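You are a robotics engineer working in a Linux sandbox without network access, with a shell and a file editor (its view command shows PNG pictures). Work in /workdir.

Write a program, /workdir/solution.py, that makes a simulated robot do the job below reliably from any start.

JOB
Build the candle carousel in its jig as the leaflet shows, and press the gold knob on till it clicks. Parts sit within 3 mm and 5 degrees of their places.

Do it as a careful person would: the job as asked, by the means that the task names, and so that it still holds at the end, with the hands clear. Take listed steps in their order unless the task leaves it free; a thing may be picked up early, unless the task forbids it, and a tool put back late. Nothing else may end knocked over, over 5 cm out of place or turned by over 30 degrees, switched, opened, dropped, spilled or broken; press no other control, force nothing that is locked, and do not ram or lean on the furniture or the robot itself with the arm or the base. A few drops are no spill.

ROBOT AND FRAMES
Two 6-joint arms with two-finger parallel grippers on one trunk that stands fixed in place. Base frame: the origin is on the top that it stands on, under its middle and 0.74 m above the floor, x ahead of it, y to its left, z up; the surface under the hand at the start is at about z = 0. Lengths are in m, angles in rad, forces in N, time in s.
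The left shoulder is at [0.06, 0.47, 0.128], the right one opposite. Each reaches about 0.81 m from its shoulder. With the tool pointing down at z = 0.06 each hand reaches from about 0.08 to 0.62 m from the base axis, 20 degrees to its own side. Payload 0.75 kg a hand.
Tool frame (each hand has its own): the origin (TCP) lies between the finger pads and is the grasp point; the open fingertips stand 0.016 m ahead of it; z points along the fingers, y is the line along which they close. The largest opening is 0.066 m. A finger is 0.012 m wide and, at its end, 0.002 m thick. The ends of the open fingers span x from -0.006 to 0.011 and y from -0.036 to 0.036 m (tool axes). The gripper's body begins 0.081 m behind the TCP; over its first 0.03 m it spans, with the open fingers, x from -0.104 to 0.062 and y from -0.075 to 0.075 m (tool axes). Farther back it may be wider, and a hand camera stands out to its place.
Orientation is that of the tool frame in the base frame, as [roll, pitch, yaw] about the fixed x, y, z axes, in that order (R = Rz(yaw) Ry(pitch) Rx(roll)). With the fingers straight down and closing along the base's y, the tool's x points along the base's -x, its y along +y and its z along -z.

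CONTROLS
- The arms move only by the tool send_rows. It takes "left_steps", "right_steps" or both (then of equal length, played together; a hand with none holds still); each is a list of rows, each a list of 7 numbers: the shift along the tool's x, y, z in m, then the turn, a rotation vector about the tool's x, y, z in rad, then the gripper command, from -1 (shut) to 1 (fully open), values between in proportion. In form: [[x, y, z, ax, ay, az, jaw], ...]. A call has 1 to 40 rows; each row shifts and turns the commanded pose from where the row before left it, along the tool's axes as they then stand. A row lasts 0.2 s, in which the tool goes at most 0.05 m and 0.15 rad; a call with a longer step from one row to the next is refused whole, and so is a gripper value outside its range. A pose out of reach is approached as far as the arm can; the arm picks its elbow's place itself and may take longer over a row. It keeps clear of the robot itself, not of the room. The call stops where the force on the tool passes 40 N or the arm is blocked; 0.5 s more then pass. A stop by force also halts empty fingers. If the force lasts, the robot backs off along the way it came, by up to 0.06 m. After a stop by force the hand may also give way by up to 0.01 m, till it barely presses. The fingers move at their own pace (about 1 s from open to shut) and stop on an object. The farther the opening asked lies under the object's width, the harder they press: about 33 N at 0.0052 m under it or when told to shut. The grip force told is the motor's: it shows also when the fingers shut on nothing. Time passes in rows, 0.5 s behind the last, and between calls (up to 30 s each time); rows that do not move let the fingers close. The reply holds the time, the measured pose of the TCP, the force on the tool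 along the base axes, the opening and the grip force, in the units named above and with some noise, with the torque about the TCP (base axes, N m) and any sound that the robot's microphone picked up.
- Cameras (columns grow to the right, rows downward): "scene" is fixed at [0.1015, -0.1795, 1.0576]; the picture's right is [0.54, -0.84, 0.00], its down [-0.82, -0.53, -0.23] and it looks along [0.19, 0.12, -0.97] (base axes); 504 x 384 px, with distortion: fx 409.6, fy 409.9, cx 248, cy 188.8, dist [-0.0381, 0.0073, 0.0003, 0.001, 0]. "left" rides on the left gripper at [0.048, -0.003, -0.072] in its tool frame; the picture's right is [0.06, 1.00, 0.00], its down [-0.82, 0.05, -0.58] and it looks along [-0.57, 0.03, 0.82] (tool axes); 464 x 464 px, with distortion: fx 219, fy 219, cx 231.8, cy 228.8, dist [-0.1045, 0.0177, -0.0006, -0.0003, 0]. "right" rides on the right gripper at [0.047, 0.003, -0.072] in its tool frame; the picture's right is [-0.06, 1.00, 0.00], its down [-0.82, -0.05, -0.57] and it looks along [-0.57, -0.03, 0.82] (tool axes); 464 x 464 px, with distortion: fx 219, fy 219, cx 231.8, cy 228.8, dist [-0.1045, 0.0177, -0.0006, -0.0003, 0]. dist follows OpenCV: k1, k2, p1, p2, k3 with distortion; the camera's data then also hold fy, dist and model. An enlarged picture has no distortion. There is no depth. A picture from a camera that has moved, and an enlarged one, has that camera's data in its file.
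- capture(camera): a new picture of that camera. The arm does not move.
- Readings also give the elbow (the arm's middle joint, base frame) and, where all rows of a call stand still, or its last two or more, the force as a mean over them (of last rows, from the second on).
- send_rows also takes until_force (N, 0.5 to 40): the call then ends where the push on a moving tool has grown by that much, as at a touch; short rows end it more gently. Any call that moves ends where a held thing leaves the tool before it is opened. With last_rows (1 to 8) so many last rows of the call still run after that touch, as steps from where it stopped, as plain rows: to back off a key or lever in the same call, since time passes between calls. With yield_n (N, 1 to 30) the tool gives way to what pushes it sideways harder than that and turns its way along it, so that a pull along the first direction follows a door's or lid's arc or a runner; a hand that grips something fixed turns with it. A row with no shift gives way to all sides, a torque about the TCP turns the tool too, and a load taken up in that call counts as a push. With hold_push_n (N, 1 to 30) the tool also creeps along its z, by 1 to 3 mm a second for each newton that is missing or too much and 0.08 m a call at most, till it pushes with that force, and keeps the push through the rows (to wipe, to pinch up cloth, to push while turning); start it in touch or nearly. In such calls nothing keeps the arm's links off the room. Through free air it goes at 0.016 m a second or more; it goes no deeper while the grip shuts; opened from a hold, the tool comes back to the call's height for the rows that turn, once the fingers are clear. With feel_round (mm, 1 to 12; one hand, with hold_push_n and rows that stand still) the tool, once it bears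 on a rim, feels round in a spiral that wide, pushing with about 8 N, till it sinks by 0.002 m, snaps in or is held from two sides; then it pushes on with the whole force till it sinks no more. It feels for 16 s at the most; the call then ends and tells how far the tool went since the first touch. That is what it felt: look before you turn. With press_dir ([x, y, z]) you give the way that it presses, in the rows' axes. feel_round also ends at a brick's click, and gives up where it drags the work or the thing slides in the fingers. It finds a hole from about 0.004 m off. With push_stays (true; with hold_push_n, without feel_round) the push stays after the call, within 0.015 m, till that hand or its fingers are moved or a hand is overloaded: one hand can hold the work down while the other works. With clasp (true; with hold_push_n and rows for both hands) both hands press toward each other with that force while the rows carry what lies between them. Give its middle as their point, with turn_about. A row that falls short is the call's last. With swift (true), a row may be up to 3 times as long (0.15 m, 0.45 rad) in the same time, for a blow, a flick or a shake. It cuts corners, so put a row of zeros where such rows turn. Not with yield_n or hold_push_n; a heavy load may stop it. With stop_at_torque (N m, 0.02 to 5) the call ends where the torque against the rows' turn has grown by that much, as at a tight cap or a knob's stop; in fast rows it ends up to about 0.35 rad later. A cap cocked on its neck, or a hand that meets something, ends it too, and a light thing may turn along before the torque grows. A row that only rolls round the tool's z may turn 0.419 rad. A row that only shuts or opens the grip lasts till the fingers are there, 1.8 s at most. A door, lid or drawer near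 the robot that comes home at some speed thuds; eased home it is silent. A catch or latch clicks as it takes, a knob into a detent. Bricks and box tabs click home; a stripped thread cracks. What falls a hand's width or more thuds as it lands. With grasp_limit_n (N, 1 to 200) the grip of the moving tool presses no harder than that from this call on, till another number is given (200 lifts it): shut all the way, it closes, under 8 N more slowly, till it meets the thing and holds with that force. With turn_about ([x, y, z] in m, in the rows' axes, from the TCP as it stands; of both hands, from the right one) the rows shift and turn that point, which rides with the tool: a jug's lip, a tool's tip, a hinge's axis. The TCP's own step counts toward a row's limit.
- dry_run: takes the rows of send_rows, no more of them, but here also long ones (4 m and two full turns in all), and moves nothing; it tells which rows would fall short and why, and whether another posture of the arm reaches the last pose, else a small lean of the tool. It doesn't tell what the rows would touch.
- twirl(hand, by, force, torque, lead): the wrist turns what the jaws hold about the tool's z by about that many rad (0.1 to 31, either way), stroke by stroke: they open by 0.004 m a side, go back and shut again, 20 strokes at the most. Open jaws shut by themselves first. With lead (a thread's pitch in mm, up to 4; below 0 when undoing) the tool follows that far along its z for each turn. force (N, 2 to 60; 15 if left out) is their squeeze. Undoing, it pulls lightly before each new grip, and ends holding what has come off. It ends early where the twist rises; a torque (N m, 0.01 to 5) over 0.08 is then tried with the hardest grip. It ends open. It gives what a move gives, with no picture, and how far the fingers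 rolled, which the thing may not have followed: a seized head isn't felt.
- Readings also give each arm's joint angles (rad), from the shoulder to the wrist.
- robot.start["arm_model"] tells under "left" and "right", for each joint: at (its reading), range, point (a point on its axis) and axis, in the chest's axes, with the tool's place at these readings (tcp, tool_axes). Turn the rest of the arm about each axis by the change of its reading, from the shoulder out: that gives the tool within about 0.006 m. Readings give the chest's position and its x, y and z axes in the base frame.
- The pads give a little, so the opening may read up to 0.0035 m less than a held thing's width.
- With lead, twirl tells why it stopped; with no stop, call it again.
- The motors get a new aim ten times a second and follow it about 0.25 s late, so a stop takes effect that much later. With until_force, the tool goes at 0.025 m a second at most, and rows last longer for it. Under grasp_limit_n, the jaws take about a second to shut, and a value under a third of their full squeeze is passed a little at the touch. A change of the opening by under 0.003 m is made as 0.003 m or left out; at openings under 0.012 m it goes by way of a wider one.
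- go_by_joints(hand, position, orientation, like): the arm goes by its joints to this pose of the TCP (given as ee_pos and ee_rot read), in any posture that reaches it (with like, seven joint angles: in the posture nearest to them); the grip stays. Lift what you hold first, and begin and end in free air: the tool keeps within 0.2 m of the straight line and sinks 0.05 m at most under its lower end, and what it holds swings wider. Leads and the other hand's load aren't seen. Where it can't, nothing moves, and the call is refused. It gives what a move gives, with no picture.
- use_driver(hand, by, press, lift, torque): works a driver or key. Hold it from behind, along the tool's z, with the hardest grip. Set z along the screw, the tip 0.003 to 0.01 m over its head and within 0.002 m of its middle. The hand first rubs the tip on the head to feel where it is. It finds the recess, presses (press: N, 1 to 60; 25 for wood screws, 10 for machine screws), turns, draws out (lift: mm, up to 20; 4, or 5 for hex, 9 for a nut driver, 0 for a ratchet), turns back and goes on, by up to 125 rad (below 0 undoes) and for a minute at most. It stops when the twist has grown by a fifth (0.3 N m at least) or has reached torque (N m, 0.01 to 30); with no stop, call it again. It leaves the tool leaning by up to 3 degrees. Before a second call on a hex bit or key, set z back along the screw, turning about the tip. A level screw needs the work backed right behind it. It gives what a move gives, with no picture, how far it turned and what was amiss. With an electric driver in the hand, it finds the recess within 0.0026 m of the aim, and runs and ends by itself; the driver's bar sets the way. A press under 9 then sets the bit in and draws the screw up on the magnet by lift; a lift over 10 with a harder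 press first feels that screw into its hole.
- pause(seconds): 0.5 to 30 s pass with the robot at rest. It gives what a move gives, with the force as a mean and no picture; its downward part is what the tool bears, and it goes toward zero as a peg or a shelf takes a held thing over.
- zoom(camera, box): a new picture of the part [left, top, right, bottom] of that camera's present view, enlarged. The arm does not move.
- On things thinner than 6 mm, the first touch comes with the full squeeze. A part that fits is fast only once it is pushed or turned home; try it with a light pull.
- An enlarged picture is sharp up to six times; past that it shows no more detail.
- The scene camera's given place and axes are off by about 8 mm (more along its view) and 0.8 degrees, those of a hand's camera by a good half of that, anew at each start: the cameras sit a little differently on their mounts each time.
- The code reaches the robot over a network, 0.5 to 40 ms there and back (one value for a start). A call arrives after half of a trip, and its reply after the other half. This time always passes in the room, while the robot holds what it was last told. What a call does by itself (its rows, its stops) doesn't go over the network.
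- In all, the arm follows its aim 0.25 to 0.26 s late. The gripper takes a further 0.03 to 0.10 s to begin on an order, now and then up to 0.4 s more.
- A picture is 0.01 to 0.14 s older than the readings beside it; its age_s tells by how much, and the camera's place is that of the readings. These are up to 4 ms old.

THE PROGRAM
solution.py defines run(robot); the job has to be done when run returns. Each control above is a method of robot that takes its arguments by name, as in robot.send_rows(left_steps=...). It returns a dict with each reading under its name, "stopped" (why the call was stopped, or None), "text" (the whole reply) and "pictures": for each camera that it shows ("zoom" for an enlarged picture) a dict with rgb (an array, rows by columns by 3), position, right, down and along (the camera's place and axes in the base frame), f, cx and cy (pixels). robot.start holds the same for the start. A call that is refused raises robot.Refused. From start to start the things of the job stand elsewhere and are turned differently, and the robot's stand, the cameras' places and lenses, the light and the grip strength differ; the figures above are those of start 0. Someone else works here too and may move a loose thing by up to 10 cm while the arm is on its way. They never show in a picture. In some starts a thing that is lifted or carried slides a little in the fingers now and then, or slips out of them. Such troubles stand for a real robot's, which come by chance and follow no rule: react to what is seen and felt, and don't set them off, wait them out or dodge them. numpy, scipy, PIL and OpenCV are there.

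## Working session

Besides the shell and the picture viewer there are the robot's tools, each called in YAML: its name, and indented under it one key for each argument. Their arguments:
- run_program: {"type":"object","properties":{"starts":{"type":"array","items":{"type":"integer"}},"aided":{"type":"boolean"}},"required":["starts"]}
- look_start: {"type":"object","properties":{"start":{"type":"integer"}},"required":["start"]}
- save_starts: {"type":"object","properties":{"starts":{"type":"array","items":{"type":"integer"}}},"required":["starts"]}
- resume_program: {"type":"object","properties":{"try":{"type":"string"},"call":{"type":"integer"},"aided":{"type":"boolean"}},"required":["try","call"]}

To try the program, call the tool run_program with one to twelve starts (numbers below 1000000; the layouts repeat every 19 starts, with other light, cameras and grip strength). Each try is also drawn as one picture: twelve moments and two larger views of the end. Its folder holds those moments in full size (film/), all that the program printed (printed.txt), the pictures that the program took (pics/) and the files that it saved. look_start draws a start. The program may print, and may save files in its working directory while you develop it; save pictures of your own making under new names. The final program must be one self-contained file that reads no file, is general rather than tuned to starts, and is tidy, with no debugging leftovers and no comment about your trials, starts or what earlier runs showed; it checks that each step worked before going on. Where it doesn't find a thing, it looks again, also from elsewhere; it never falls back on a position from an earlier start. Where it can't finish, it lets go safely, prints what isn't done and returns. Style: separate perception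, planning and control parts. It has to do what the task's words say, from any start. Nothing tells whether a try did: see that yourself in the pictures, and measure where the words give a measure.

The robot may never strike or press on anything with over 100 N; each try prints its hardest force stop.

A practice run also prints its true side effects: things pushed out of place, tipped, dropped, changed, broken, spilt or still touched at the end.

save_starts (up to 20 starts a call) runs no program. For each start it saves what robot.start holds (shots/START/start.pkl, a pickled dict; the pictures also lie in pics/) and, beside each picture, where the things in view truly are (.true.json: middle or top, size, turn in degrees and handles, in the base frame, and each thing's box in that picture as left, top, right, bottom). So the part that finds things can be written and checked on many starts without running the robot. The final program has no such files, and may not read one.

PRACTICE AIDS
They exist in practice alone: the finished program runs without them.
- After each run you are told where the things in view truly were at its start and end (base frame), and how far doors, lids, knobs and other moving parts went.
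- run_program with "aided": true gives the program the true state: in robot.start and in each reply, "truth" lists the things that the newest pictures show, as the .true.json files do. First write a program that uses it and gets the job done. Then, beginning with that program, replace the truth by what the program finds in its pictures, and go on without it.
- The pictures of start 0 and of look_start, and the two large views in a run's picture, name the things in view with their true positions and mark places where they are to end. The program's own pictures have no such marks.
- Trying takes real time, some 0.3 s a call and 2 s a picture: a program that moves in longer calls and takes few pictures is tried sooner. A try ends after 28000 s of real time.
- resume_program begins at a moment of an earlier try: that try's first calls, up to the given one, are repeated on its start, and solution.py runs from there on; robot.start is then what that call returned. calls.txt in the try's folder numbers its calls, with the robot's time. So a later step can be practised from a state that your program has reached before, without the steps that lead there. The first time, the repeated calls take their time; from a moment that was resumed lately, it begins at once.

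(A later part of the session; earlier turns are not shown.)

```bash
cd /workdir; cat src/d_wsearch.py src/e_arm.py src/f_plan.py
```

```text
SIGHT = 0.65    # how far a hand's camera is trusted to see


def against_table(view):
    """The view's looks less those of the table, which fills most of what is bright and warm in it."""
    if "against" not in view.cache:
        looks, seen = on_table(view, 0.0, 8 * MM)[1:]
        looks = looks[seen & (looks[..., 0] > SHADE * 3.8) & (looks[..., 2] > 0.15)]
        view.cache["against"] = view.looks() - (np.median(looks, 0) if len(looks) else LOOKS[0])
    return view.cache["against"]


def busy(view, reach):
    """Where the view has an edge within reach pixels."""
    slopes = [cv2.Sobel(view.looks(1.5), cv2.CV_32F, dx, 1 - dx, scale=1 / 8) for dx in (0, 1)]
    edges = (norm(np.dstack(slopes)) > 0.012).astype(np.uint8)
    return cv2.dilate(edges, np.ones((2 * reach + 1,) * 2, np.uint8)) > 0


def bare_table(view, pitch):
    """Which places of the table's grid the view shows as plain table top."""
    places = table_grid(pitch)
    pixels, depth = view.project(places)
    change = against_table(view)
    plain = (norm(change[..., 1:]) < 0.13) & (change[..., 0] > -0.5 * SHADE) & ~busy(view, 2)
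    return view.inside(pixels) & (depth > 0.05) & (depth < SIGHT) & (sample(plain.astype(np.float32), pixels) > 0.9)


def sightings(view, kind, attitudes, level_at):
    """Poses, with their scores, in which a thing of that kind would match the view. Each of the
    attitudes is tried wherever the view has edges and the colour of the kind's mark."""
    change, wanted = against_table(view), LOOKS[kind.paint] - LOOKS[0]
    likely = busy(view, 10) & ((norm(change - wanted) < norm(change)) | (kind.paint == PAINT["wood"]))
    pixels = np.argwhere(likely[::3, ::3])[:, ::-1] * 3
    cells = (pixels // (0.2 * view.focal)) @ (1, 100)
    found = [(np.zeros((0, 4, 4)), np.zeros(0))]
    for attitude in attitudes if len(pixels) else ():
        mark = apply(attitude, kind.mark)
        places = view.on_level(pixels, mark[2])
        places = view.on_level(pixels, mark[2] + level_at(places)[:, None])
        within = ((places[:, :2] > np.min(TABLE, 1)) & (places[:, :2] < np.max(TABLE, 1))).all(1)
        within &= norm(places - view.eye) < SIGHT
        for cell in np.unique(cells[within]):
            poses = np.repeat(attitude[None], (within & (cells == cell)).sum(), 0)
            poses[:, :3, 3] += places[within & (cells == cell)] - mark
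            typical = poses[norm(poses[:, :3, 3] - poses[:, :3, 3].mean(0)).argmin()]
            scores = likelihoods([view], Part(kind, typical), poses, [], 2.0, most=60)
            found.append((poses[scores > 0.2], scores[scores > 0.2]))
    return [np.concatenate(column) for column in zip(*found)]


def attitudes_of(kind, lying):
    """A kind's poses at the origin, in steps that move its far ends by about 8 mm."""
    if lying:
        yaws = np.linspace(0, 2 * np.pi, int(np.pi * kind.height / (8 * MM)), endpoint=False)
        return [] if kind.lying is None else [standing(0, 0, 0, yaw) @ kind.lying for yaw in yaws]
    yaws = np.arange(0, kind.period or 1e-6, 8 * MM / kind.radius)
    return [standing(0, 0, level, yaw) for level in kind.levels for yaw in yaws]
# ======================================================================================
# Planning: the arms
# ======================================================================================

SHOULDERS = {"left": np.array([0.06, 0.47, 0.128]), "right": np.array([0.06, -0.47, 0.128])}
UPPER_ARM, ELBOW_KINK = np.hypot(0.3, 0.05955), np.arctan2(0.3, 0.05955)
FOREARM, WRIST_TO_TCP = 0.3, 0.1997
TOOL_AXES = np.array([[0.0, 0, 1], [0, 1, 0], [-1, 0, 0]])
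# Well inside the joints' ranges, and away from the stretched elbow and the straight wrist.
LOWEST = np.array([-2.0, -1.45, 0.38, -2.4, 0.3, -2.75])
HIGHEST = np.array([2.0, 1.1, 2.75, 2.4, 2.02, 2.75])


def frames(rot, pos):
    out = np.zeros(rot.shape[:-2] + (4, 4))
    out[..., :3, :3], out[..., :3, 3], out[..., 3, 3] = rot, pos, 1
    return out


def slack(joints):
    """How far the nearest joint is from the end of its working range; negative beyond it."""
    return np.minimum(joints - LOWEST, HIGHEST - joints).min(-1)


def tool_at(place, heading, tilt):
    """Tool poses whose fingers lean from straight down by the tilt, toward the heading."""
    return frames(about(2, heading) @ about(1, np.pi / 2 - np.asarray(tilt)) @ TOOL_AXES, place)


def weight_torques(joints):
    """Roughly what the arm's own weight asks of each joint, in N m."""
    _, shoulder, elbow, roll, pitch, _ = np.moveaxis(np.asarray(joints), -1, 0)
    slope = np.pi / 2 - shoulder - elbow
    level, steep = np.cos(slope), np.sin(slope)
    at_elbow = 2.9 * level + 0.53 * (level * np.cos(pitch) + steep * np.cos(roll) * np.sin(pitch))
    return np.stack([0 * slope, at_elbow + 5.5 * np.cos(ELBOW_KINK - shoulder), at_elbow,
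                     -0.53 * level * np.sin(roll) * np.sin(pitch),
                     0.53 * (level * np.cos(roll) * np.cos(pitch) + steep * np.sin(pitch)), 0 * slope], -1)


class Arm:
    """How one arm stands, given the readings of its joints. The errors are the joints' offsets
    and the shift and turn of the arm on its stand and of the camera on its mount."""

    DOUBT = np.r_[np.array([1.5, 1, 1, 3, 2.5, 3]) * DEG, doubt((4, 4, 1.5), (0.5, 0.5, 0.1)), doubt((4, 4, 8), 0.5)]

    def __init__(self, side, given_mount=None):
        self.side, self.given_mount = side, frame() if given_mount is None else given_mount
        self.assume(np.zeros(18))

    def assume(self, errors):
        self.errors, self.offsets = errors, errors[:6]
        self.root = nudged(frame(pos=SHOULDERS[self.side]), errors[6:12])
        self.mount = self.given_mount @ nudged(frame(), errors[12:])

    def links(self, joints):
        """The frames of forearm and tool, for one set of joint angles or many."""
        q = np.moveaxis(joints + self.offsets, -1, 0)
        waist = about(2, q[0])
        elbow = UPPER_ARM * (waist @ about(1, q[1] - ELBOW_KINK))[..., 0]
        fore = waist @ about(1, q[1] + q[2] - np.pi / 2)
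        tool = fore @ about(0, q[3]) @ about(1, q[4]) @ about(0, q[5]) @ TOOL_AXES
        tcp = elbow + FOREARM * fore[..., 0] + WRIST_TO_TCP * tool[..., 2]
        return self.root @ frames(fore, elbow), self.root @ frames(tool, tcp)

    def kink(self, joints):
        """The corner of the upper arm, which sticks out behind the elbow."""
        q = np.moveaxis(joints + self.offsets, -1, 0)
        return apply(self.root, UPPER_ARM * np.sin(ELBOW_KINK) * (about(2, q[0]) @ about(1, q[1]))[..., 2])

    def tool(self, joints):
        return self.links(joints)[1]

    def lens(self, joints):
        return self.tool(joints) @ self.mount

    def joints(self, tool):
        """Joint angles for tool poses; the elbow is left stretched where one is out of reach."""
        tool = inverse(self.root) @ tool
        wrist = tool[..., :3, 3] - WRIST_TO_TCP * tool[..., :3, 2]
        out, up, span = norm(wrist[..., :2]), wrist[..., 2], norm(wrist)
        waist = np.arctan2(wrist[..., 1], wrist[..., 0])
        rise = np.arctan2(up, out) + np.arccos(np.clip((UPPER_ARM ** 2 + span ** 2 - FOREARM ** 2)
                                                       / (2 * UPPER_ARM * span), -1, 1))
        slope = np.arctan2(up - UPPER_ARM * np.sin(rise), out - UPPER_ARM * np.cos(rise))
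        rest = about(1, slope) @ about(2, -waist) @ tool[..., :3, :3] @ TOOL_AXES.T
        return np.stack([waist, ELBOW_KINK - rise, np.pi / 2 - slope - ELBOW_KINK + rise,
                         np.arctan2(rest[..., 1, 0], -rest[..., 2, 0]), np.arccos(np.clip(rest[..., 0, 0], -1, 1)),
                         np.arctan2(rest[..., 0, 1], rest[..., 0, 2])], -1) - self.offsets

    def slopes(self, joints, point):
        """How a point that rides with the tool moves for a radian of each joint (3 by 6)."""
        local = np.r_[apply(inverse(self.tool(joints)), point), 1]
        return ((self.tool(joints + 1e-5 * np.eye(6)) @ local)[:, :3] - point).T / 1e-5

    def straight(self, start, goal, step):
        """Joint angles along the straight line between two tool poses."""
        twist = twist_between(start, goal)
        count = int(max(norm(twist[:3]), 0.2 * norm(twist[3:])) / step) + 1
        return self.joints(np.array([nudged(start, twist * k / count) for k in range(1, count + 1)]))

    def parked(self):
        outward = -np.sign(SHOULDERS[self.side][1]) * 8 * DEG
        return self.joints(tool_at(SHOULDERS[self.side] + about(2, outward) @ (0.27, 0, 0.17), outward, 15 * DEG))


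class Calibration:
    """Finds the arms' errors and the place of the base from what the hand cameras saw."""

    def __init__(self, arms):
        self.arms = arms
        self.place, self.settled = np.zeros(3), None
        self.base_sights = {side: [] for side in arms}
        self.finger_sights = {side: [] for side in arms}

    @property
    def base(self):
        return standing(self.place[0], self.place[1], 0.0, self.place[2])

    @staticmethod
    def sight(lens, other, least):
        """A fitted lens as seen from another frame, with a matrix that weighs departures from it."""
        axes = np.kron(np.eye(2), other[:3, :3])
        spread = axes.T @ lens.spread @ axes + np.diag(least ** 2)
        return inverse(other) @ lens.pose, np.linalg.inv(np.linalg.cholesky(spread))

    def saw_base(self, side, read, lens, base):
        self.base_sights[side].append((read, *self.sight(lens, base, doubt(0.3, 0.07))))

    def saw_fingers(self, side, lens, tool):
        self.finger_sights[side].append(self.sight(lens, tool, doubt(0.2, 0.08)))

    def misfit(self, values):
        self.place = values[:3]
        rows = [] if self.settled is None else [(self.place - self.settled) * 1e6]
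        for (side, arm), errors in zip(self.arms.items(), values[3:].reshape(len(self.arms), -1)):
            arm.assume(errors)
            rows.append(errors / arm.DOUBT)
            if self.base_sights[side]:
                read, seen, weights = map(np.array, zip(*self.base_sights[side]))
                twists = twist_between(seen, inverse(self.base) @ arm.lens(read))
                rows.append(np.einsum("nij,nj->ni", weights, twists).ravel())
            rows += [weights @ twist_between(seen, arm.mount) for seen, weights in self.finger_sights[side]]
        return np.concatenate(rows)

    def solve(self):
        values = np.concatenate([self.place] + [arm.errors for arm in self.arms.values()])
        for _ in range(4):
            misfit = self.misfit(values)
            slopes = np.array([self.misfit(values + step) - misfit for step in 1e-6 * np.eye(len(values))]).T / 1e-6
            trust = 1 / np.sqrt(1 + np.abs(misfit) / 3)
            step = np.linalg.lstsq(slopes * trust[:, None], -misfit * trust, rcond=None)[0]
            values = values + step
            if np.abs(step).max() < 5e-4:
                break
        return self.misfit(values)
# ======================================================================================
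# Planning: clearances, paths and viewpoints
# ======================================================================================

LEVERS = np.array([0.55, 0.55, 0.45, 0.2, 0.25, 0.12])    # metres that the hand goes for a radian
TRAVEL_GAP = 0.02                                         # kept from known things on the way
FAR = 0.06                                                # larger gaps aren't told apart
DICE = np.random.default_rng(0)


def depth_outside(planes, points):
    """For points (..., 3), about how far they are from the nearest of the blocks."""
    flat = np.pad(points.reshape(-1, 3), ((0, 0), (0, 1)), constant_values=1).astype(np.float32)
    heights = planes.transpose(1, 0, 2).reshape(-1, 4).astype(np.float32) @ flat.T
    return heights.reshape(6, len(planes), -1).max(0).min(0).reshape(points.shape[:-1])


def gaps(bulk, poses, fixed):
    """For each pose of a bulk made of blocks: its gap to the fixed bulk, and to the table."""
    points = bulk.balls[:, :3] @ np.swapaxes(poses[:, :3, :3], 1, 2) + poses[:, None, :3, 3]
    low, high = points.min((0, 1)) - FAR, points.max((0, 1)) + FAR
    gap = np.full(len(poses), FAR)
    balls = fixed.balls[((fixed.balls[:, :3] > low) & (fixed.balls[:, :3] < high)).all(1)]
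    if len(balls):
        local = (balls[:, :3] - poses[:, None, :3, 3]) @ poses[:, :3, :3]
        gap = np.minimum(gap, (depth_outside(bulk.planes, local) - balls[:, 3]).min(1))
    nearest = np.where(fixed.planes[..., :3] > 0, low, high)
    planes = fixed.planes[((fixed.planes[..., :3] * nearest).sum(-1) + fixed.planes[..., 3] < 0).all(1)]
    if len(planes):
        gap = np.minimum(gap, depth_outside(planes, points).min(1))
    return np.c_[gap, points[..., 2].min(1)]


def clear_stretch(start, end, clear):
    """Postures in small steps from the start toward the end, as far as they are clear; and
    whether that is all the way."""
    steps = np.linspace(start, end, int(norm((end - start) * LEVERS) / 0.007) + 2)[1:]
    for first in range(0, len(steps), 16):
        good = clear(steps[first:first + 16])
        if not good.all():
            return steps[:first + good.argmin()], False
    return steps, True


def join(ends, targets, clear):
    """Grows a tree from each end, in turn toward a target and toward the other tree, till they
    meet. Gives the postures from the first end to the second, or None."""
    ways = [[[end]] for end in ends]

    def grow(tree, target):
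        way = tree[norm((np.array([way[-1] for way in tree]) - target) * LEVERS).argmin()]
        steps, whole = clear_stretch(way[-1], target, clear)
        for step in [*steps[1:-1:3], *steps[-1:]] if whole else steps[1:-1:3]:
            way = way + [step]
            tree.append(way)
        return way, whole

    for count, target in enumerate(targets):
        own = grow(ways[count % 2], target)[0]
        other, met = grow(ways[1 - count % 2], own[-1])
        if met:
            return (own + other[-2::-1])[::-1 if count % 2 else 1]
    return None


def corners_of(way, clear):
    """Cuts a way short wherever that is clear."""
    corners, here = [way[0]], 0
    while here < len(way) - 1:
        ahead = np.unique(np.linspace(here + 1, len(way) - 1, 14).astype(int))[::-1]
        here = next((k for k in ahead[:-1] if clear_stretch(way[here], way[k], clear)[1]), here + 1)
        corners.append(way[here])
    return corners


class Room:
    """Tells how clear one arm, with its hand and what that holds, is of everything else. Paths
    keep above the floor, a height that no loose thing reaches."""

    def __init__(self, arm, hand, things, floor):
        self.arm, self.hand, self.things, self.floor = arm, hand, things, floor
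        self.with_turret = Bulk.of([(things, frame()), (TURRET, arm.root)])

    def gaps(self, joints):
        out = []
        for start in range(0, len(joints), 24):
            fore, tool = self.arm.links(joints[start:start + 24])
            out.append(np.minimum(gaps(self.hand, tool, self.with_turret), gaps(FOREARM_BULK, fore, self.things)))
        out = np.vstack(out + [np.zeros((0, 2))])
        out[:, 0] = np.minimum(out[:, 0], (SIDE_BOUND - 42) * MM - np.abs(self.arm.kink(joints)[:, 1]))
        return out

    def route(self, start, goal):
        """Corners of a clear path in joint space, or None. The margins grow from what the two
        ends have to the full travelling margins; more slowly, if there is no other way."""
        ends = np.array([start, goal])
        end_gaps = self.gaps(ends) - 2 * MM
        for share, count in ((1, 150), (0.6, 250), (0.3, 500)):
            least = np.minimum(end_gaps, np.maximum(share * end_gaps, 3 * MM))

            def clear(joints):
                away = norm((joints[:, None] - ends) * LEVERS)[..., None]
                needed = np.minimum((least + away * share * (0.1, 0.35)).min(1), (TRAVEL_GAP, self.floor))
                return (self.gaps(joints) >= needed).all(1)

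            way = join(ends, [goal, *self.detours(start, goal, count)], clear)
            if way is not None:
                return np.array(corners_of(way, clear))
        return None

    def detours(self, start, goal, count):
        """Random postures above, behind and beside the direct way and its two ends."""
        share = np.clip(DICE.uniform(-0.5, 1.5, (count, 1)), 0, 1)
        tools = self.arm.tool(start + share * (goal - start))
        inward = unit((self.arm.root[:3, 3] - tools[:, :3, 3]) * (1, 1, 0))
        shift = DICE.uniform(0, 0.25, share.shape) * UP + DICE.uniform(-0.03, 0.2, share.shape) * inward
        size = DICE.uniform(0.2, 1, share.shape)
        tools[:, :3, 3] += shift * size
        joints = self.arm.joints(tools) + DICE.normal(0, 1, (count, 6)) * size * (0.2, 0.05, 0.05, 0.1, 0.15, 0.2)
        return np.clip(joints, LOWEST, HIGHEST)


def viewpoints(arm, target, distances, slopes, count=1500):
    """Random reachable postures whose camera sees the target, clear of the fingers, from
    within the given ranges of distance and of the angle at which it looks down."""
    bearing, slope = DICE.uniform(-np.pi, np.pi, count), DICE.uniform(*slopes, count) * DEG
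    sight = np.c_[np.cos(slope) * np.cos(bearing), np.cos(slope) * np.sin(bearing), -np.sin(slope)]
    eyes = target - sight * DICE.uniform(*distances, (count, 1))
    tools = tool_at(eyes, bearing + DICE.uniform(-20, 20, count) * DEG, DICE.uniform(62, 85, count) * DEG - slope)
    tools[:, :3, 3] -= tools[:, :3, :3] @ arm.mount[:3, 3]
    joints = arm.joints(tools)
    return joints[slack(joints) > 0.05]
```

```bash
cd /workdir; cat src/f_seats.py src/g_hand.py
```

```text
# ======================================================================================
# Planning: grips and seats
# ======================================================================================

HEADINGS = np.arange(0, 360, 7.5) * DEG
APPROACH = 45 * MM       # the hand comes and goes by this much along its fingers
ENTRY_SLACK = 9 * MM     # room beside each finger on the way in
EXIT_SLACK = 4 * MM      # and on the way out
LEAST_GAP = 4 * MM

Move = collections.namedtuple("Move", "hand part tool merit seat")


class Seat:
    """Where a part belongs: on its carrier, or midway between two. On its way down it passes
    gates, each given as its height over the seat and the play there (mm); the first is the mouth."""

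    def __init__(self, carriers, place, gates):
        self.carriers, self.place, self.gates = carriers, np.array(place) * MM, np.array(gates) * MM
        self.mouth = self.gates[0, 0]

    @property
    def pose(self):
        points = [apply(carrier.pose, self.place) for carrier in self.carriers]
        if len(points) == 1:
            return frame(self.carriers[0].pose[:3, :3], points[0])
        span = points[1] - points[0]
        return standing(*np.mean(points, 0), np.arctan2(span[1], span[0]))

    def pose_for(self, kind, pose, height=0.0):
        """The nearest to a part's pose that is upright at this height over the seat."""
        seat = self.pose
        if kind is BAR:
            rot = seat[:3, :3] @ about(2, np.pi * (seat[:3, 0] @ pose[:3, 0] < 0))
        else:
            rot = swing(pose[:3, 2], seat[:3, 2]) @ pose[:3, :3]
        return frame(rot, apply(seat, height * UP))

    def offset(self, part):
        """How far the part's foot is beside where it belongs, and how high above it."""
        wanted = self.pose_for(part.kind, part.pose)
        local = apply(inverse(wanted) @ part.pose, part.kind.feet) - part.kind.feet
        return norm(local[:, :2]).max(), local[:, 2].max()

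    def holds(self, part):
        beside, above = self.offset(part)
        return beside < 2.5 * MM and abs(above) < 2 * MM and lean_of(inverse(self.pose) @ part.pose) < 3.5 * DEG


class Spot(Seat):
    """A free place on the table, where a part can be set down for a new grip."""

    def __init__(self, pose):
        super().__init__([Body([], pose)], (0, 0, 0), [(4, 4)])


def leaflet_steps(bench):
    """Each step as a kind of part and its seats, made once the steps before it are done."""
    base = bench.base
    yield TURNTABLE, [Seat([base], (0, 0, WASHER_TOP), [(PIN_TOP - WASHER_TOP, 1.0)])]
    turntable, = bench.seated(TURNTABLE)
    yield SNOWMAN, [Seat([turntable], (*at, DISC_TOP), [(RING_RIM - DISC_TOP, 0.5)]) for at in RING_PLACES]
    yield CANDLE, [Seat([base], (*at, CUP_FLOOR), [(CUP_RIM - CUP_FLOOR, 0.4)]) for at in CUP_PLACES]
    yield PILLAR, [Seat([base], (*at, BASE_TOP - PILLAR_FOOT), [(PILLAR_FOOT, 0.5)]) for at in PILLAR_PLACES]
    above_pillars = WASHER_TOP - (BASE_TOP - PILLAR_FOOT + PILLAR_HEAD)
    yield BAR, [Seat(bench.seated(PILLAR), (0, 0, PILLAR_HEAD),
                     [(above_pillars + SPINDLE_TOP, 1.5), (above_pillars + SHAFT_TOP, 0.7), (PILLAR_TOP - PILLAR_HEAD, 0.8)])]
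    yield FAN, [Seat([turntable], (0, 0, SHAFT_TOP), [(SPINDLE_TOP - SHAFT_TOP, 0.8)])]
    yield KNOB, [Seat([turntable], (0, 0, SHAFT_TOP + HUB_TOP), [(SPINDLE_TOP - SHAFT_TOP - HUB_TOP, 0.8)])]


def backed(tools, distance):
    return tools @ frame(pos=(0, 0, -distance))


def raised(tools, height):
    return frame(pos=(0, 0, height)) @ tools


@functools.cache
def grips_on(kind):
    """Tool poses in the frame of a part that they grip, each with how much it is liked."""
    shifts = (0, -25 * MM, 25 * MM) if kind is BAR else (0,)
    return [(tool_at((shift, 0, height), 0.0, tilt) @ frame(pos=-PAD), -0.3 * rank - 0.6 * level - 20 * abs(shift))
            for rank, tilt in enumerate(kind.tilts) for level, height in enumerate(kind.heights) for shift in shifts]


def turns_of(kind):
    """The turns about its axis under which a part is gripped and seated alike."""
    return frames(about(2, np.array([0, np.pi]) if kind is BAR else HEADINGS), 0)


def lift_of(kind):
    """How high a part is lifted straight up: clear of a rack, a seat or low neighbours."""
    return 30 * MM if kind in (PILLAR, TURNTABLE) else 45 * MM


def ease(joints):
    """How well an arm makes fine moves in these postures: best with the elbow bent, the
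    forearm sloping down and the wrist not rolled."""
    droop = joints[:, 1] + joints[:, 2] - np.pi / 2
    return (np.minimum(joints[:, 2] - 1, 0) / 0.3 + np.clip(droop - 0.25, -0.3, 0) / 0.25
            - np.abs(joints[:, 3:]) @ (0.4, 0, 0.1))


def hover_of(kind):
    """How high over its seat's mouth a part waits; a long one may hang lower than it was gripped."""
    return np.clip(kind.height - min(kind.heights) + 3 * MM, 22 * MM, 45 * MM)


class Planner:
    """Chooses which hand takes which part to which seat, and with what grip."""

    def __init__(self, bench, least_gap=LEAST_GAP, least_slack=0.03):
        self.bench, self.least_gap, self.least_slack = bench, least_gap, least_slack
        self.whim = 0.0    # how much chance has a say; raised when a plan has failed

    def room(self, hand, kind, beside, without=()):
        bulk = hand_bulk(round(min(kind.width + 2 * beside, FULL_OPENING) / MM))
        return self.bench.room(hand, bulk, without, other_arm=False)

    def easiest(self, room, stages):
        """The merit and the first stage of the alternative that does best at its worst stage
        (tool poses by stage and alternative). Room to spare and an easy posture count."""
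        joints = room.arm.joints(np.array(stages))
        spare = slack(joints).min(0)
        gap = np.where(spare > self.least_slack, FAR, -1.0)
        for stage in joints:
            able = gap > self.least_gap
            beside, below = room.gaps(stage[able]).T
            gap[able] = np.minimum(gap[able], np.where(below > MM, beside, 0))
        merit = (np.minimum(gap, 0.016) / 0.008 + np.minimum(spare, 0.25) / 0.2 + ease(joints[0])
                 + DICE.normal(0, self.whim, len(gap)))
        merit[gap <= self.least_gap] = -np.inf
        return merit.max(), stages[0][merit.argmax()]

    def picking(self, room, part, grip):
        tools = part.pose @ turns_of(part.kind) @ grip
        return self.easiest(room, [tools, backed(tools, APPROACH), raised(tools, 70 * MM), raised(tools, 35 * MM),
                                   backed(tools, APPROACH / 2), raised(backed(tools, APPROACH), 25 * MM)])

    def placing(self, room, kind, seat, grip):
        tools = seat.pose @ turns_of(kind) @ grip
        return self.easiest(room, [tools, raised(tools, seat.mouth / 2), raised(tools, seat.mouth + hover_of(kind)),
                                   backed(tools, APPROACH / 2), backed(tools, APPROACH)])

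    def ways_to_pick(self, parts, keys):
        """For each key (hand, number of the grip) that works: its merit, part and tool pose."""
        kind, ways = parts[0].kind, {}
        for hand, part in itertools.product(self.bench.hands, parts):
            room = self.room(hand, kind, ENTRY_SLACK, [part])
            for number, (grip, liking) in enumerate(grips_on(kind)):
                if (hand, number) in keys:
                    merit, tool = self.picking(room, part, grip)
                    if merit + liking > ways.get((hand, number), [-np.inf])[0]:
                        ways[hand, number] = merit + liking, part, tool
        return ways

    def ways_to_place(self, kind, seats, keys):
        """For each key that works: its merit and seat."""
        ways = {}
        for hand in self.bench.hands:
            room = self.room(hand, kind, EXIT_SLACK)
            for seat, (number, (grip, _)) in itertools.product(seats, enumerate(grips_on(kind))):
                if (hand, number) in keys:
                    merit = self.placing(room, kind, seat, grip)[0]
                    if merit > ways.get((hand, number), [-np.inf])[0]:
                        ways[hand, number] = merit, seat
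        return ways

    def keys(self, kind):
        return list(itertools.product(self.bench.hands, range(len(grips_on(kind)))))

    def move(self, parts, seats):
        """The next move: straight to the hardest of the seats, while there is most room; or
        else to a spot from where a seat can be reached."""
        kind = parts[0].kind
        picks = self.ways_to_pick(parts, self.keys(kind))
        moves = [self.best(picks, self.ways_to_place(kind, [seat], picks)) for seat in seats]
        move = (min(filter(None, moves), key=lambda move: move.merit, default=None)
                or self.relay(kind, picks, self.ways_to_place(kind, seats, self.keys(kind)), self))
        if not move:
            raise Trouble(f"no hand can take a {kind.name} to its place")
        return move

    @staticmethod
    def best(picks, placings):
        both = [key for key in picks if key in placings]
        if not both:
            return None
        key = max(both, key=lambda key: picks[key][0] + placings[key][0])
        return Move(key[0], *picks[key][1:], *placings[key])

    def relay(self, kind, picks, placings, later):
        """A move to the spot that best suits both the first grip and the second, which the
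        later planner judges; or None."""
        found = []
        for spot in later.bench.free_spots(kind)[:100] if picks and placings else ():
            onward = later.ways_to_pick([Part(kind, spot.pose)], placings)
            down = self.ways_to_place(kind, [spot], picks) if onward else None
            if down:
                found.append((min(max(way[0] for way in ways.values()) for ways in (onward, down)), down))
            if len(found) >= 6:
                break
        return self.best(picks, max(found, key=lambda pair: pair[0])[1]) if found else None

    def move_aside(self, kind):
        """If the carousel, as it grows, would hem this kind's part in: a move to a better spot."""
        future = copy.copy(self.bench)
        future.things = list(self.bench.things)
        for earlier, seats in leaflet_steps(future):
            if earlier is kind:
                break
            future.things += [Part(earlier, seat.pose, seat) for seat in seats]
        later, parts, keys = Planner(future, 15 * MM), self.bench.loose(kind), self.keys(kind)
        if not parts or later.ways_to_pick(parts, keys):
            return None
        return self.relay(kind, self.ways_to_pick(parts, keys), Planner(future).ways_to_place(kind, seats, keys), later)
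# ======================================================================================
# Control
# ======================================================================================

FULL_OPENING = 66 * MM
COMPLIANCE = np.array([3, 2.85, 3.2, 6, 7, 7]) * 1e-3    # of the joints, in rad for a N m


class Trouble(Exception):
    """A step didn't go as meant."""


def pose_in(reply, side):
    return frame(Rotation.from_euler("xyz", reply[side + "_ee_rot"]).as_matrix(), reply[side + "_ee_pos"])


def lens_in(picture):
    axes = np.c_[picture["right"], picture["down"], picture["along"]]
    return frame(Rotation.from_matrix(axes).as_matrix(), picture["position"])


class Link:
    """The robot, with its latest readings."""

    def __init__(self, robot):
        self.robot, self.reply = robot, robot.start

    def call(self, name, **arguments):
        try:
            reply = getattr(self.robot, name)(**arguments)
        except self.robot.Refused as refusal:
            raise Trouble(f"{name} was refused: {refusal}") from refusal
        if "left_ee_pos" in reply:
            self.reply = reply
        return reply

    def picture(self, camera, box=None):
        reply = self.call("capture", camera=camera) if box is None else self.call("zoom", camera=camera, box=box)
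        return next(iter(reply["pictures"].values()))


class Hand:
    """Moves one arm by its joint angles. A joint hangs off its command by its load and trails
    it by its friction; both are allowed for, and what is left over is learnt on the way."""

    def __init__(self, link, side):
        self.link, self.side = link, side
        self.as_read = Arm(side)
        self.arm = Arm(side, inverse(pose_in(link.reply, side)) @ lens_in(link.reply["pictures"][side]))
        self.aim, self.aim_known = pose_in(link.reply, side), False
        self.asked_opening = FULL_OPENING
        self.learnt = np.zeros((2, 6))
        self.held, self.in_hand = None, None
        self.heard = ""

    @property
    def joints(self):
        return self.as_read.joints(pose_in(self.link.reply, self.side))

    @property
    def command(self):
        return self.as_read.joints(self.aim)

    @property
    def tool(self):
        return self.arm.tool(self.joints)

    @property
    def opening(self):
        return self.link.reply[self.side + "_grip_width"]

    @property
    def force(self):
        return np.array(self.link.reply[self.side + "_ft_force"])

    @property
    def empty(self):
        return self.opening < 1.5 * MM

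    def play(self, joints, way):
        """By how much the joints' readings lie above their commands when they go that way (+1, -1, 0)."""
        torque = weight_torques(joints)
        friction = np.array([3.3, 3.5, 8.5, 3.5, 4, 3]) + np.abs(torque) * (0, 1.7, 0, 0, 0, 0)
        usual = torque * COMPLIANCE - way * friction * 1e-3
        return usual + self.learnt[0] + way * self.learnt[1]

    def send(self, commands, **options):
        """Plays commanded joint angles, one set a row. The robot takes rows to 0.1 mm and
        1 mrad, so each row makes up for what the one before lost."""
        rows = []
        for pose in self.as_read.tool(np.array(commands)):
            step = inverse(self.aim) @ pose
            shift, spin = step[:3, 3].round(4), turn_vector(step[:3, :3]).round(3)
            self.aim = self.aim @ frame(turn(spin), shift)
            rows.append(np.r_[shift, spin, 2 * self.asked_opening / FULL_OPENING - 1].tolist())
        for start in range(0, len(rows), 40):
            reply = self.link.call("send_rows", **{self.side + "_steps": rows[start:start + 40]}, **options)
            self.heard += reply["text"]
            if reply["stopped"]:
                self.aim, self.aim_known = self.as_read.tool(self.joints - self.play(self.joints, 0)), False
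                raise Trouble(f"the {self.side} arm was stopped: {reply['stopped']}")

    def follow(self, path, learn=False):
        """Goes through joint angles, one set a row."""
        path = np.vstack([self.joints, path])
        ways = np.clip(np.diff(path, axis=0) / 0.0003, -1, 1)
        self.send(path[1:] - self.play(path[1:], ways))
        if learn:
            sure = (np.abs(ways[-1]) == 1) & (ways[-1] * (path[-1] - path[max(-4, -len(path))]) > 0.006)
            self.learnt += 0.15 * sure * np.clip(self.joints - path[-1], -0.008, 0.008) * (np.ones(6), ways[-1])

    def travel(self, corners):
        """Goes along a path in joint space, slowing down at each corner."""
        path = []
        for start, end in zip(corners, corners[1:]):
            tools = self.arm.tool(np.linspace(start, end, 21))
            twists = twist_between(tools[:-1], tools[1:])
            count = int(20 * max(norm(twists[:, :3]).max() / 0.028, norm(twists[:, 3:]).max() / 0.095)) + 3
            pace = np.minimum(np.minimum(np.arange(count) + 0.7, np.arange(count)[::-1] + 0.4), 1.8)
            path += list(start + np.outer(pace.cumsum() / pace.sum(), end - start))
        self.follow(path, learn=True)

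    def line(self, goal, step=0.01, learn=False):
        path = self.arm.straight(self.tool, goal, step)
        if slack(path).min() < -0.12:
            raise Trouble(f"the {self.side} arm doesn't reach")
        self.follow(path, learn)

    def relax(self):
        """Takes the load off the joints, so that friction alone holds them where they are."""
        self.send([self.joints - self.play(self.joints, 0)])

    def jump(self, joints):
        """Goes by the robot's own joint motion, which also makes the commanded pose known."""
        pose = self.as_read.tool(joints - self.play(joints, 0))
        place, angles = pose[:3, 3].round(4), Rotation.from_matrix(pose[:3, :3]).as_euler("xyz").round(3)
        self.link.call("go_by_joints", hand=self.side, position=place.tolist(), orientation=angles.tolist(),
                       like=list(self.link.reply[self.side + "_joint angles"]))
        self.aim, self.aim_known = frame(Rotation.from_euler("xyz", angles).as_matrix(), place), True

    def grip(self, opening):
        self.asked_opening = np.clip(opening, 0, FULL_OPENING)
        self.send([self.command])

    def view(self, lens, around=None, radius=None):
        """A picture; if a place is given, an enlarged one that shows the radius around it."""
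        box = None
        if around is not None:
            wide = View(self.link.robot.start["pictures"][self.side], lens)
            middle, depth = wide.project(around)
            half = np.clip(radius / max(depth, 0.02) * wide.focal[0], wide.size[0] / 12 + 1, wide.size[0] / 2 - 1)
            middle = np.clip(middle, half, wide.size - half)
            box = [int(value) for value in np.r_[middle - half, middle + half]]
        return View(self.link.picture(self.side, box), lens, [self.fingers()])

    def lens(self):
        return Body([], self.arm.lens(self.joints))

    def fingers(self):
        return Body(fingers(round(self.opening / MM * 4) / 4), self.tool)

    def bodies(self):
        """What the arm hides from other cameras."""
        fore, tool = self.arm.links(self.joints)
        return [self.fingers(), Body(PALM, tool), Body([FOREARM_BLOCK], fore)]

    def bulk(self, opening=None):
        """The hand with what it holds, in the tool frame."""
        pieces = [(hand_bulk(round((opening or self.opening) / MM)), np.eye(4))]
        return Bulk.of(pieces + ([(self.held.kind.load, self.in_hand)] if self.held else []))


class Approach:
    """Brings a tool to goals along one direction. After the same run-up every joint trails its
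    command alike, so what one run missed by is made up for in the next."""

    def __init__(self, hand, goal, run_up):
        self.hand, self.along, end = hand, unit(run_up), hand.arm.joints(goal)
        back = hand.arm.joints(shifted(goal, run_up)) - end
        self.way = np.where(back > 0, -1, 1)
        self.back = -self.way * np.maximum(np.abs(back), 0.005)
        self.trail, self.runs, self.unloaded = hand.play(end, self.way), 0, hand.force

    def run(self, goal):
        """Goes to the start of the run-up, and from there to the goal; tells whether it got there."""
        hand, end = self.hand, self.hand.arm.joints(goal)
        if slack(end) < -0.15:
            raise Trouble(f"the {hand.side} arm doesn't reach")
        lead = hand.arm.straight(hand.tool, hand.arm.tool(end + self.back), 8 * MM)
        lead -= self.trail + hand.play(end, -self.way) - hand.play(end, self.way)
        hand.send([*lead, lead[-1], *(end + np.outer(np.linspace(1, 0, 6), self.back) - self.trail)])
        if self.runs and self.short_of(goal) > 3.5 * MM and self.load() > 4:
            return False
        self.runs, self.unloaded = self.runs + 1, hand.force
        self.trail += (hand.joints - hand.command - self.trail) * max(1 / self.runs, 0.5)
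        return True

    def short_of(self, goal):
        return (self.hand.tool[:3, 3] - goal[:3, 3]) @ self.along

    def load(self):
        """How much harder than at the end of the last free run the tool is pushed back."""
        return (self.hand.force - self.unloaded) @ self.along

    def go_on(self, goal):
        """Goes farther the same way, till the tool is at the goal or meets something."""
        hand, beyond = self.hand, 0.0
        hand.send(hand.arm.straight(hand.tool, goal, 2.5 * MM) - self.trail)
        for _ in range(3):
            if self.short_of(goal) < 0.6 * MM or self.load() > 3.5:
                break
            beyond += min(self.short_of(goal), 2.5 * MM)
            hand.send([hand.arm.joints(shifted(goal, -beyond * self.along)) - self.trail] * 2)

    def push(self, goal, newtons):
        """Strains the joints so that they push that much harder, and steers the pads back
        toward the line that runs through the goal."""
        hand, pad = self.hand, apply(self.hand.tool, PAD)
        aside = apply(goal, PAD) - pad
        aside -= (aside @ self.along) * self.along
        step = newtons * COMPLIANCE * (-self.along @ hand.arm.slopes(hand.joints, pad))
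        step += hand.arm.joints(shifted(hand.tool, 0.7 * aside / max(norm(aside) / (2 * MM), 1))) - hand.joints
        hand.send(hand.command + np.outer((0.5, 1, 1), step))

    def miss(self, goal, points):
        """How far, across the approach, points of the tool frame are from where the goal has them."""
        return norm(np.cross(apply(self.hand.tool, points) - apply(goal, points), self.along)).max()

    def settle(self, goal, points, tolerance, tries=5):
        """Repeats the run till the points are near enough; stops if the way is barred or the grip changes."""
        opening = self.hand.opening
        for _ in range(tries):
            if not self.run(goal) or abs(self.hand.opening - opening) > MM or self.miss(goal, points) < tolerance:
                break
```

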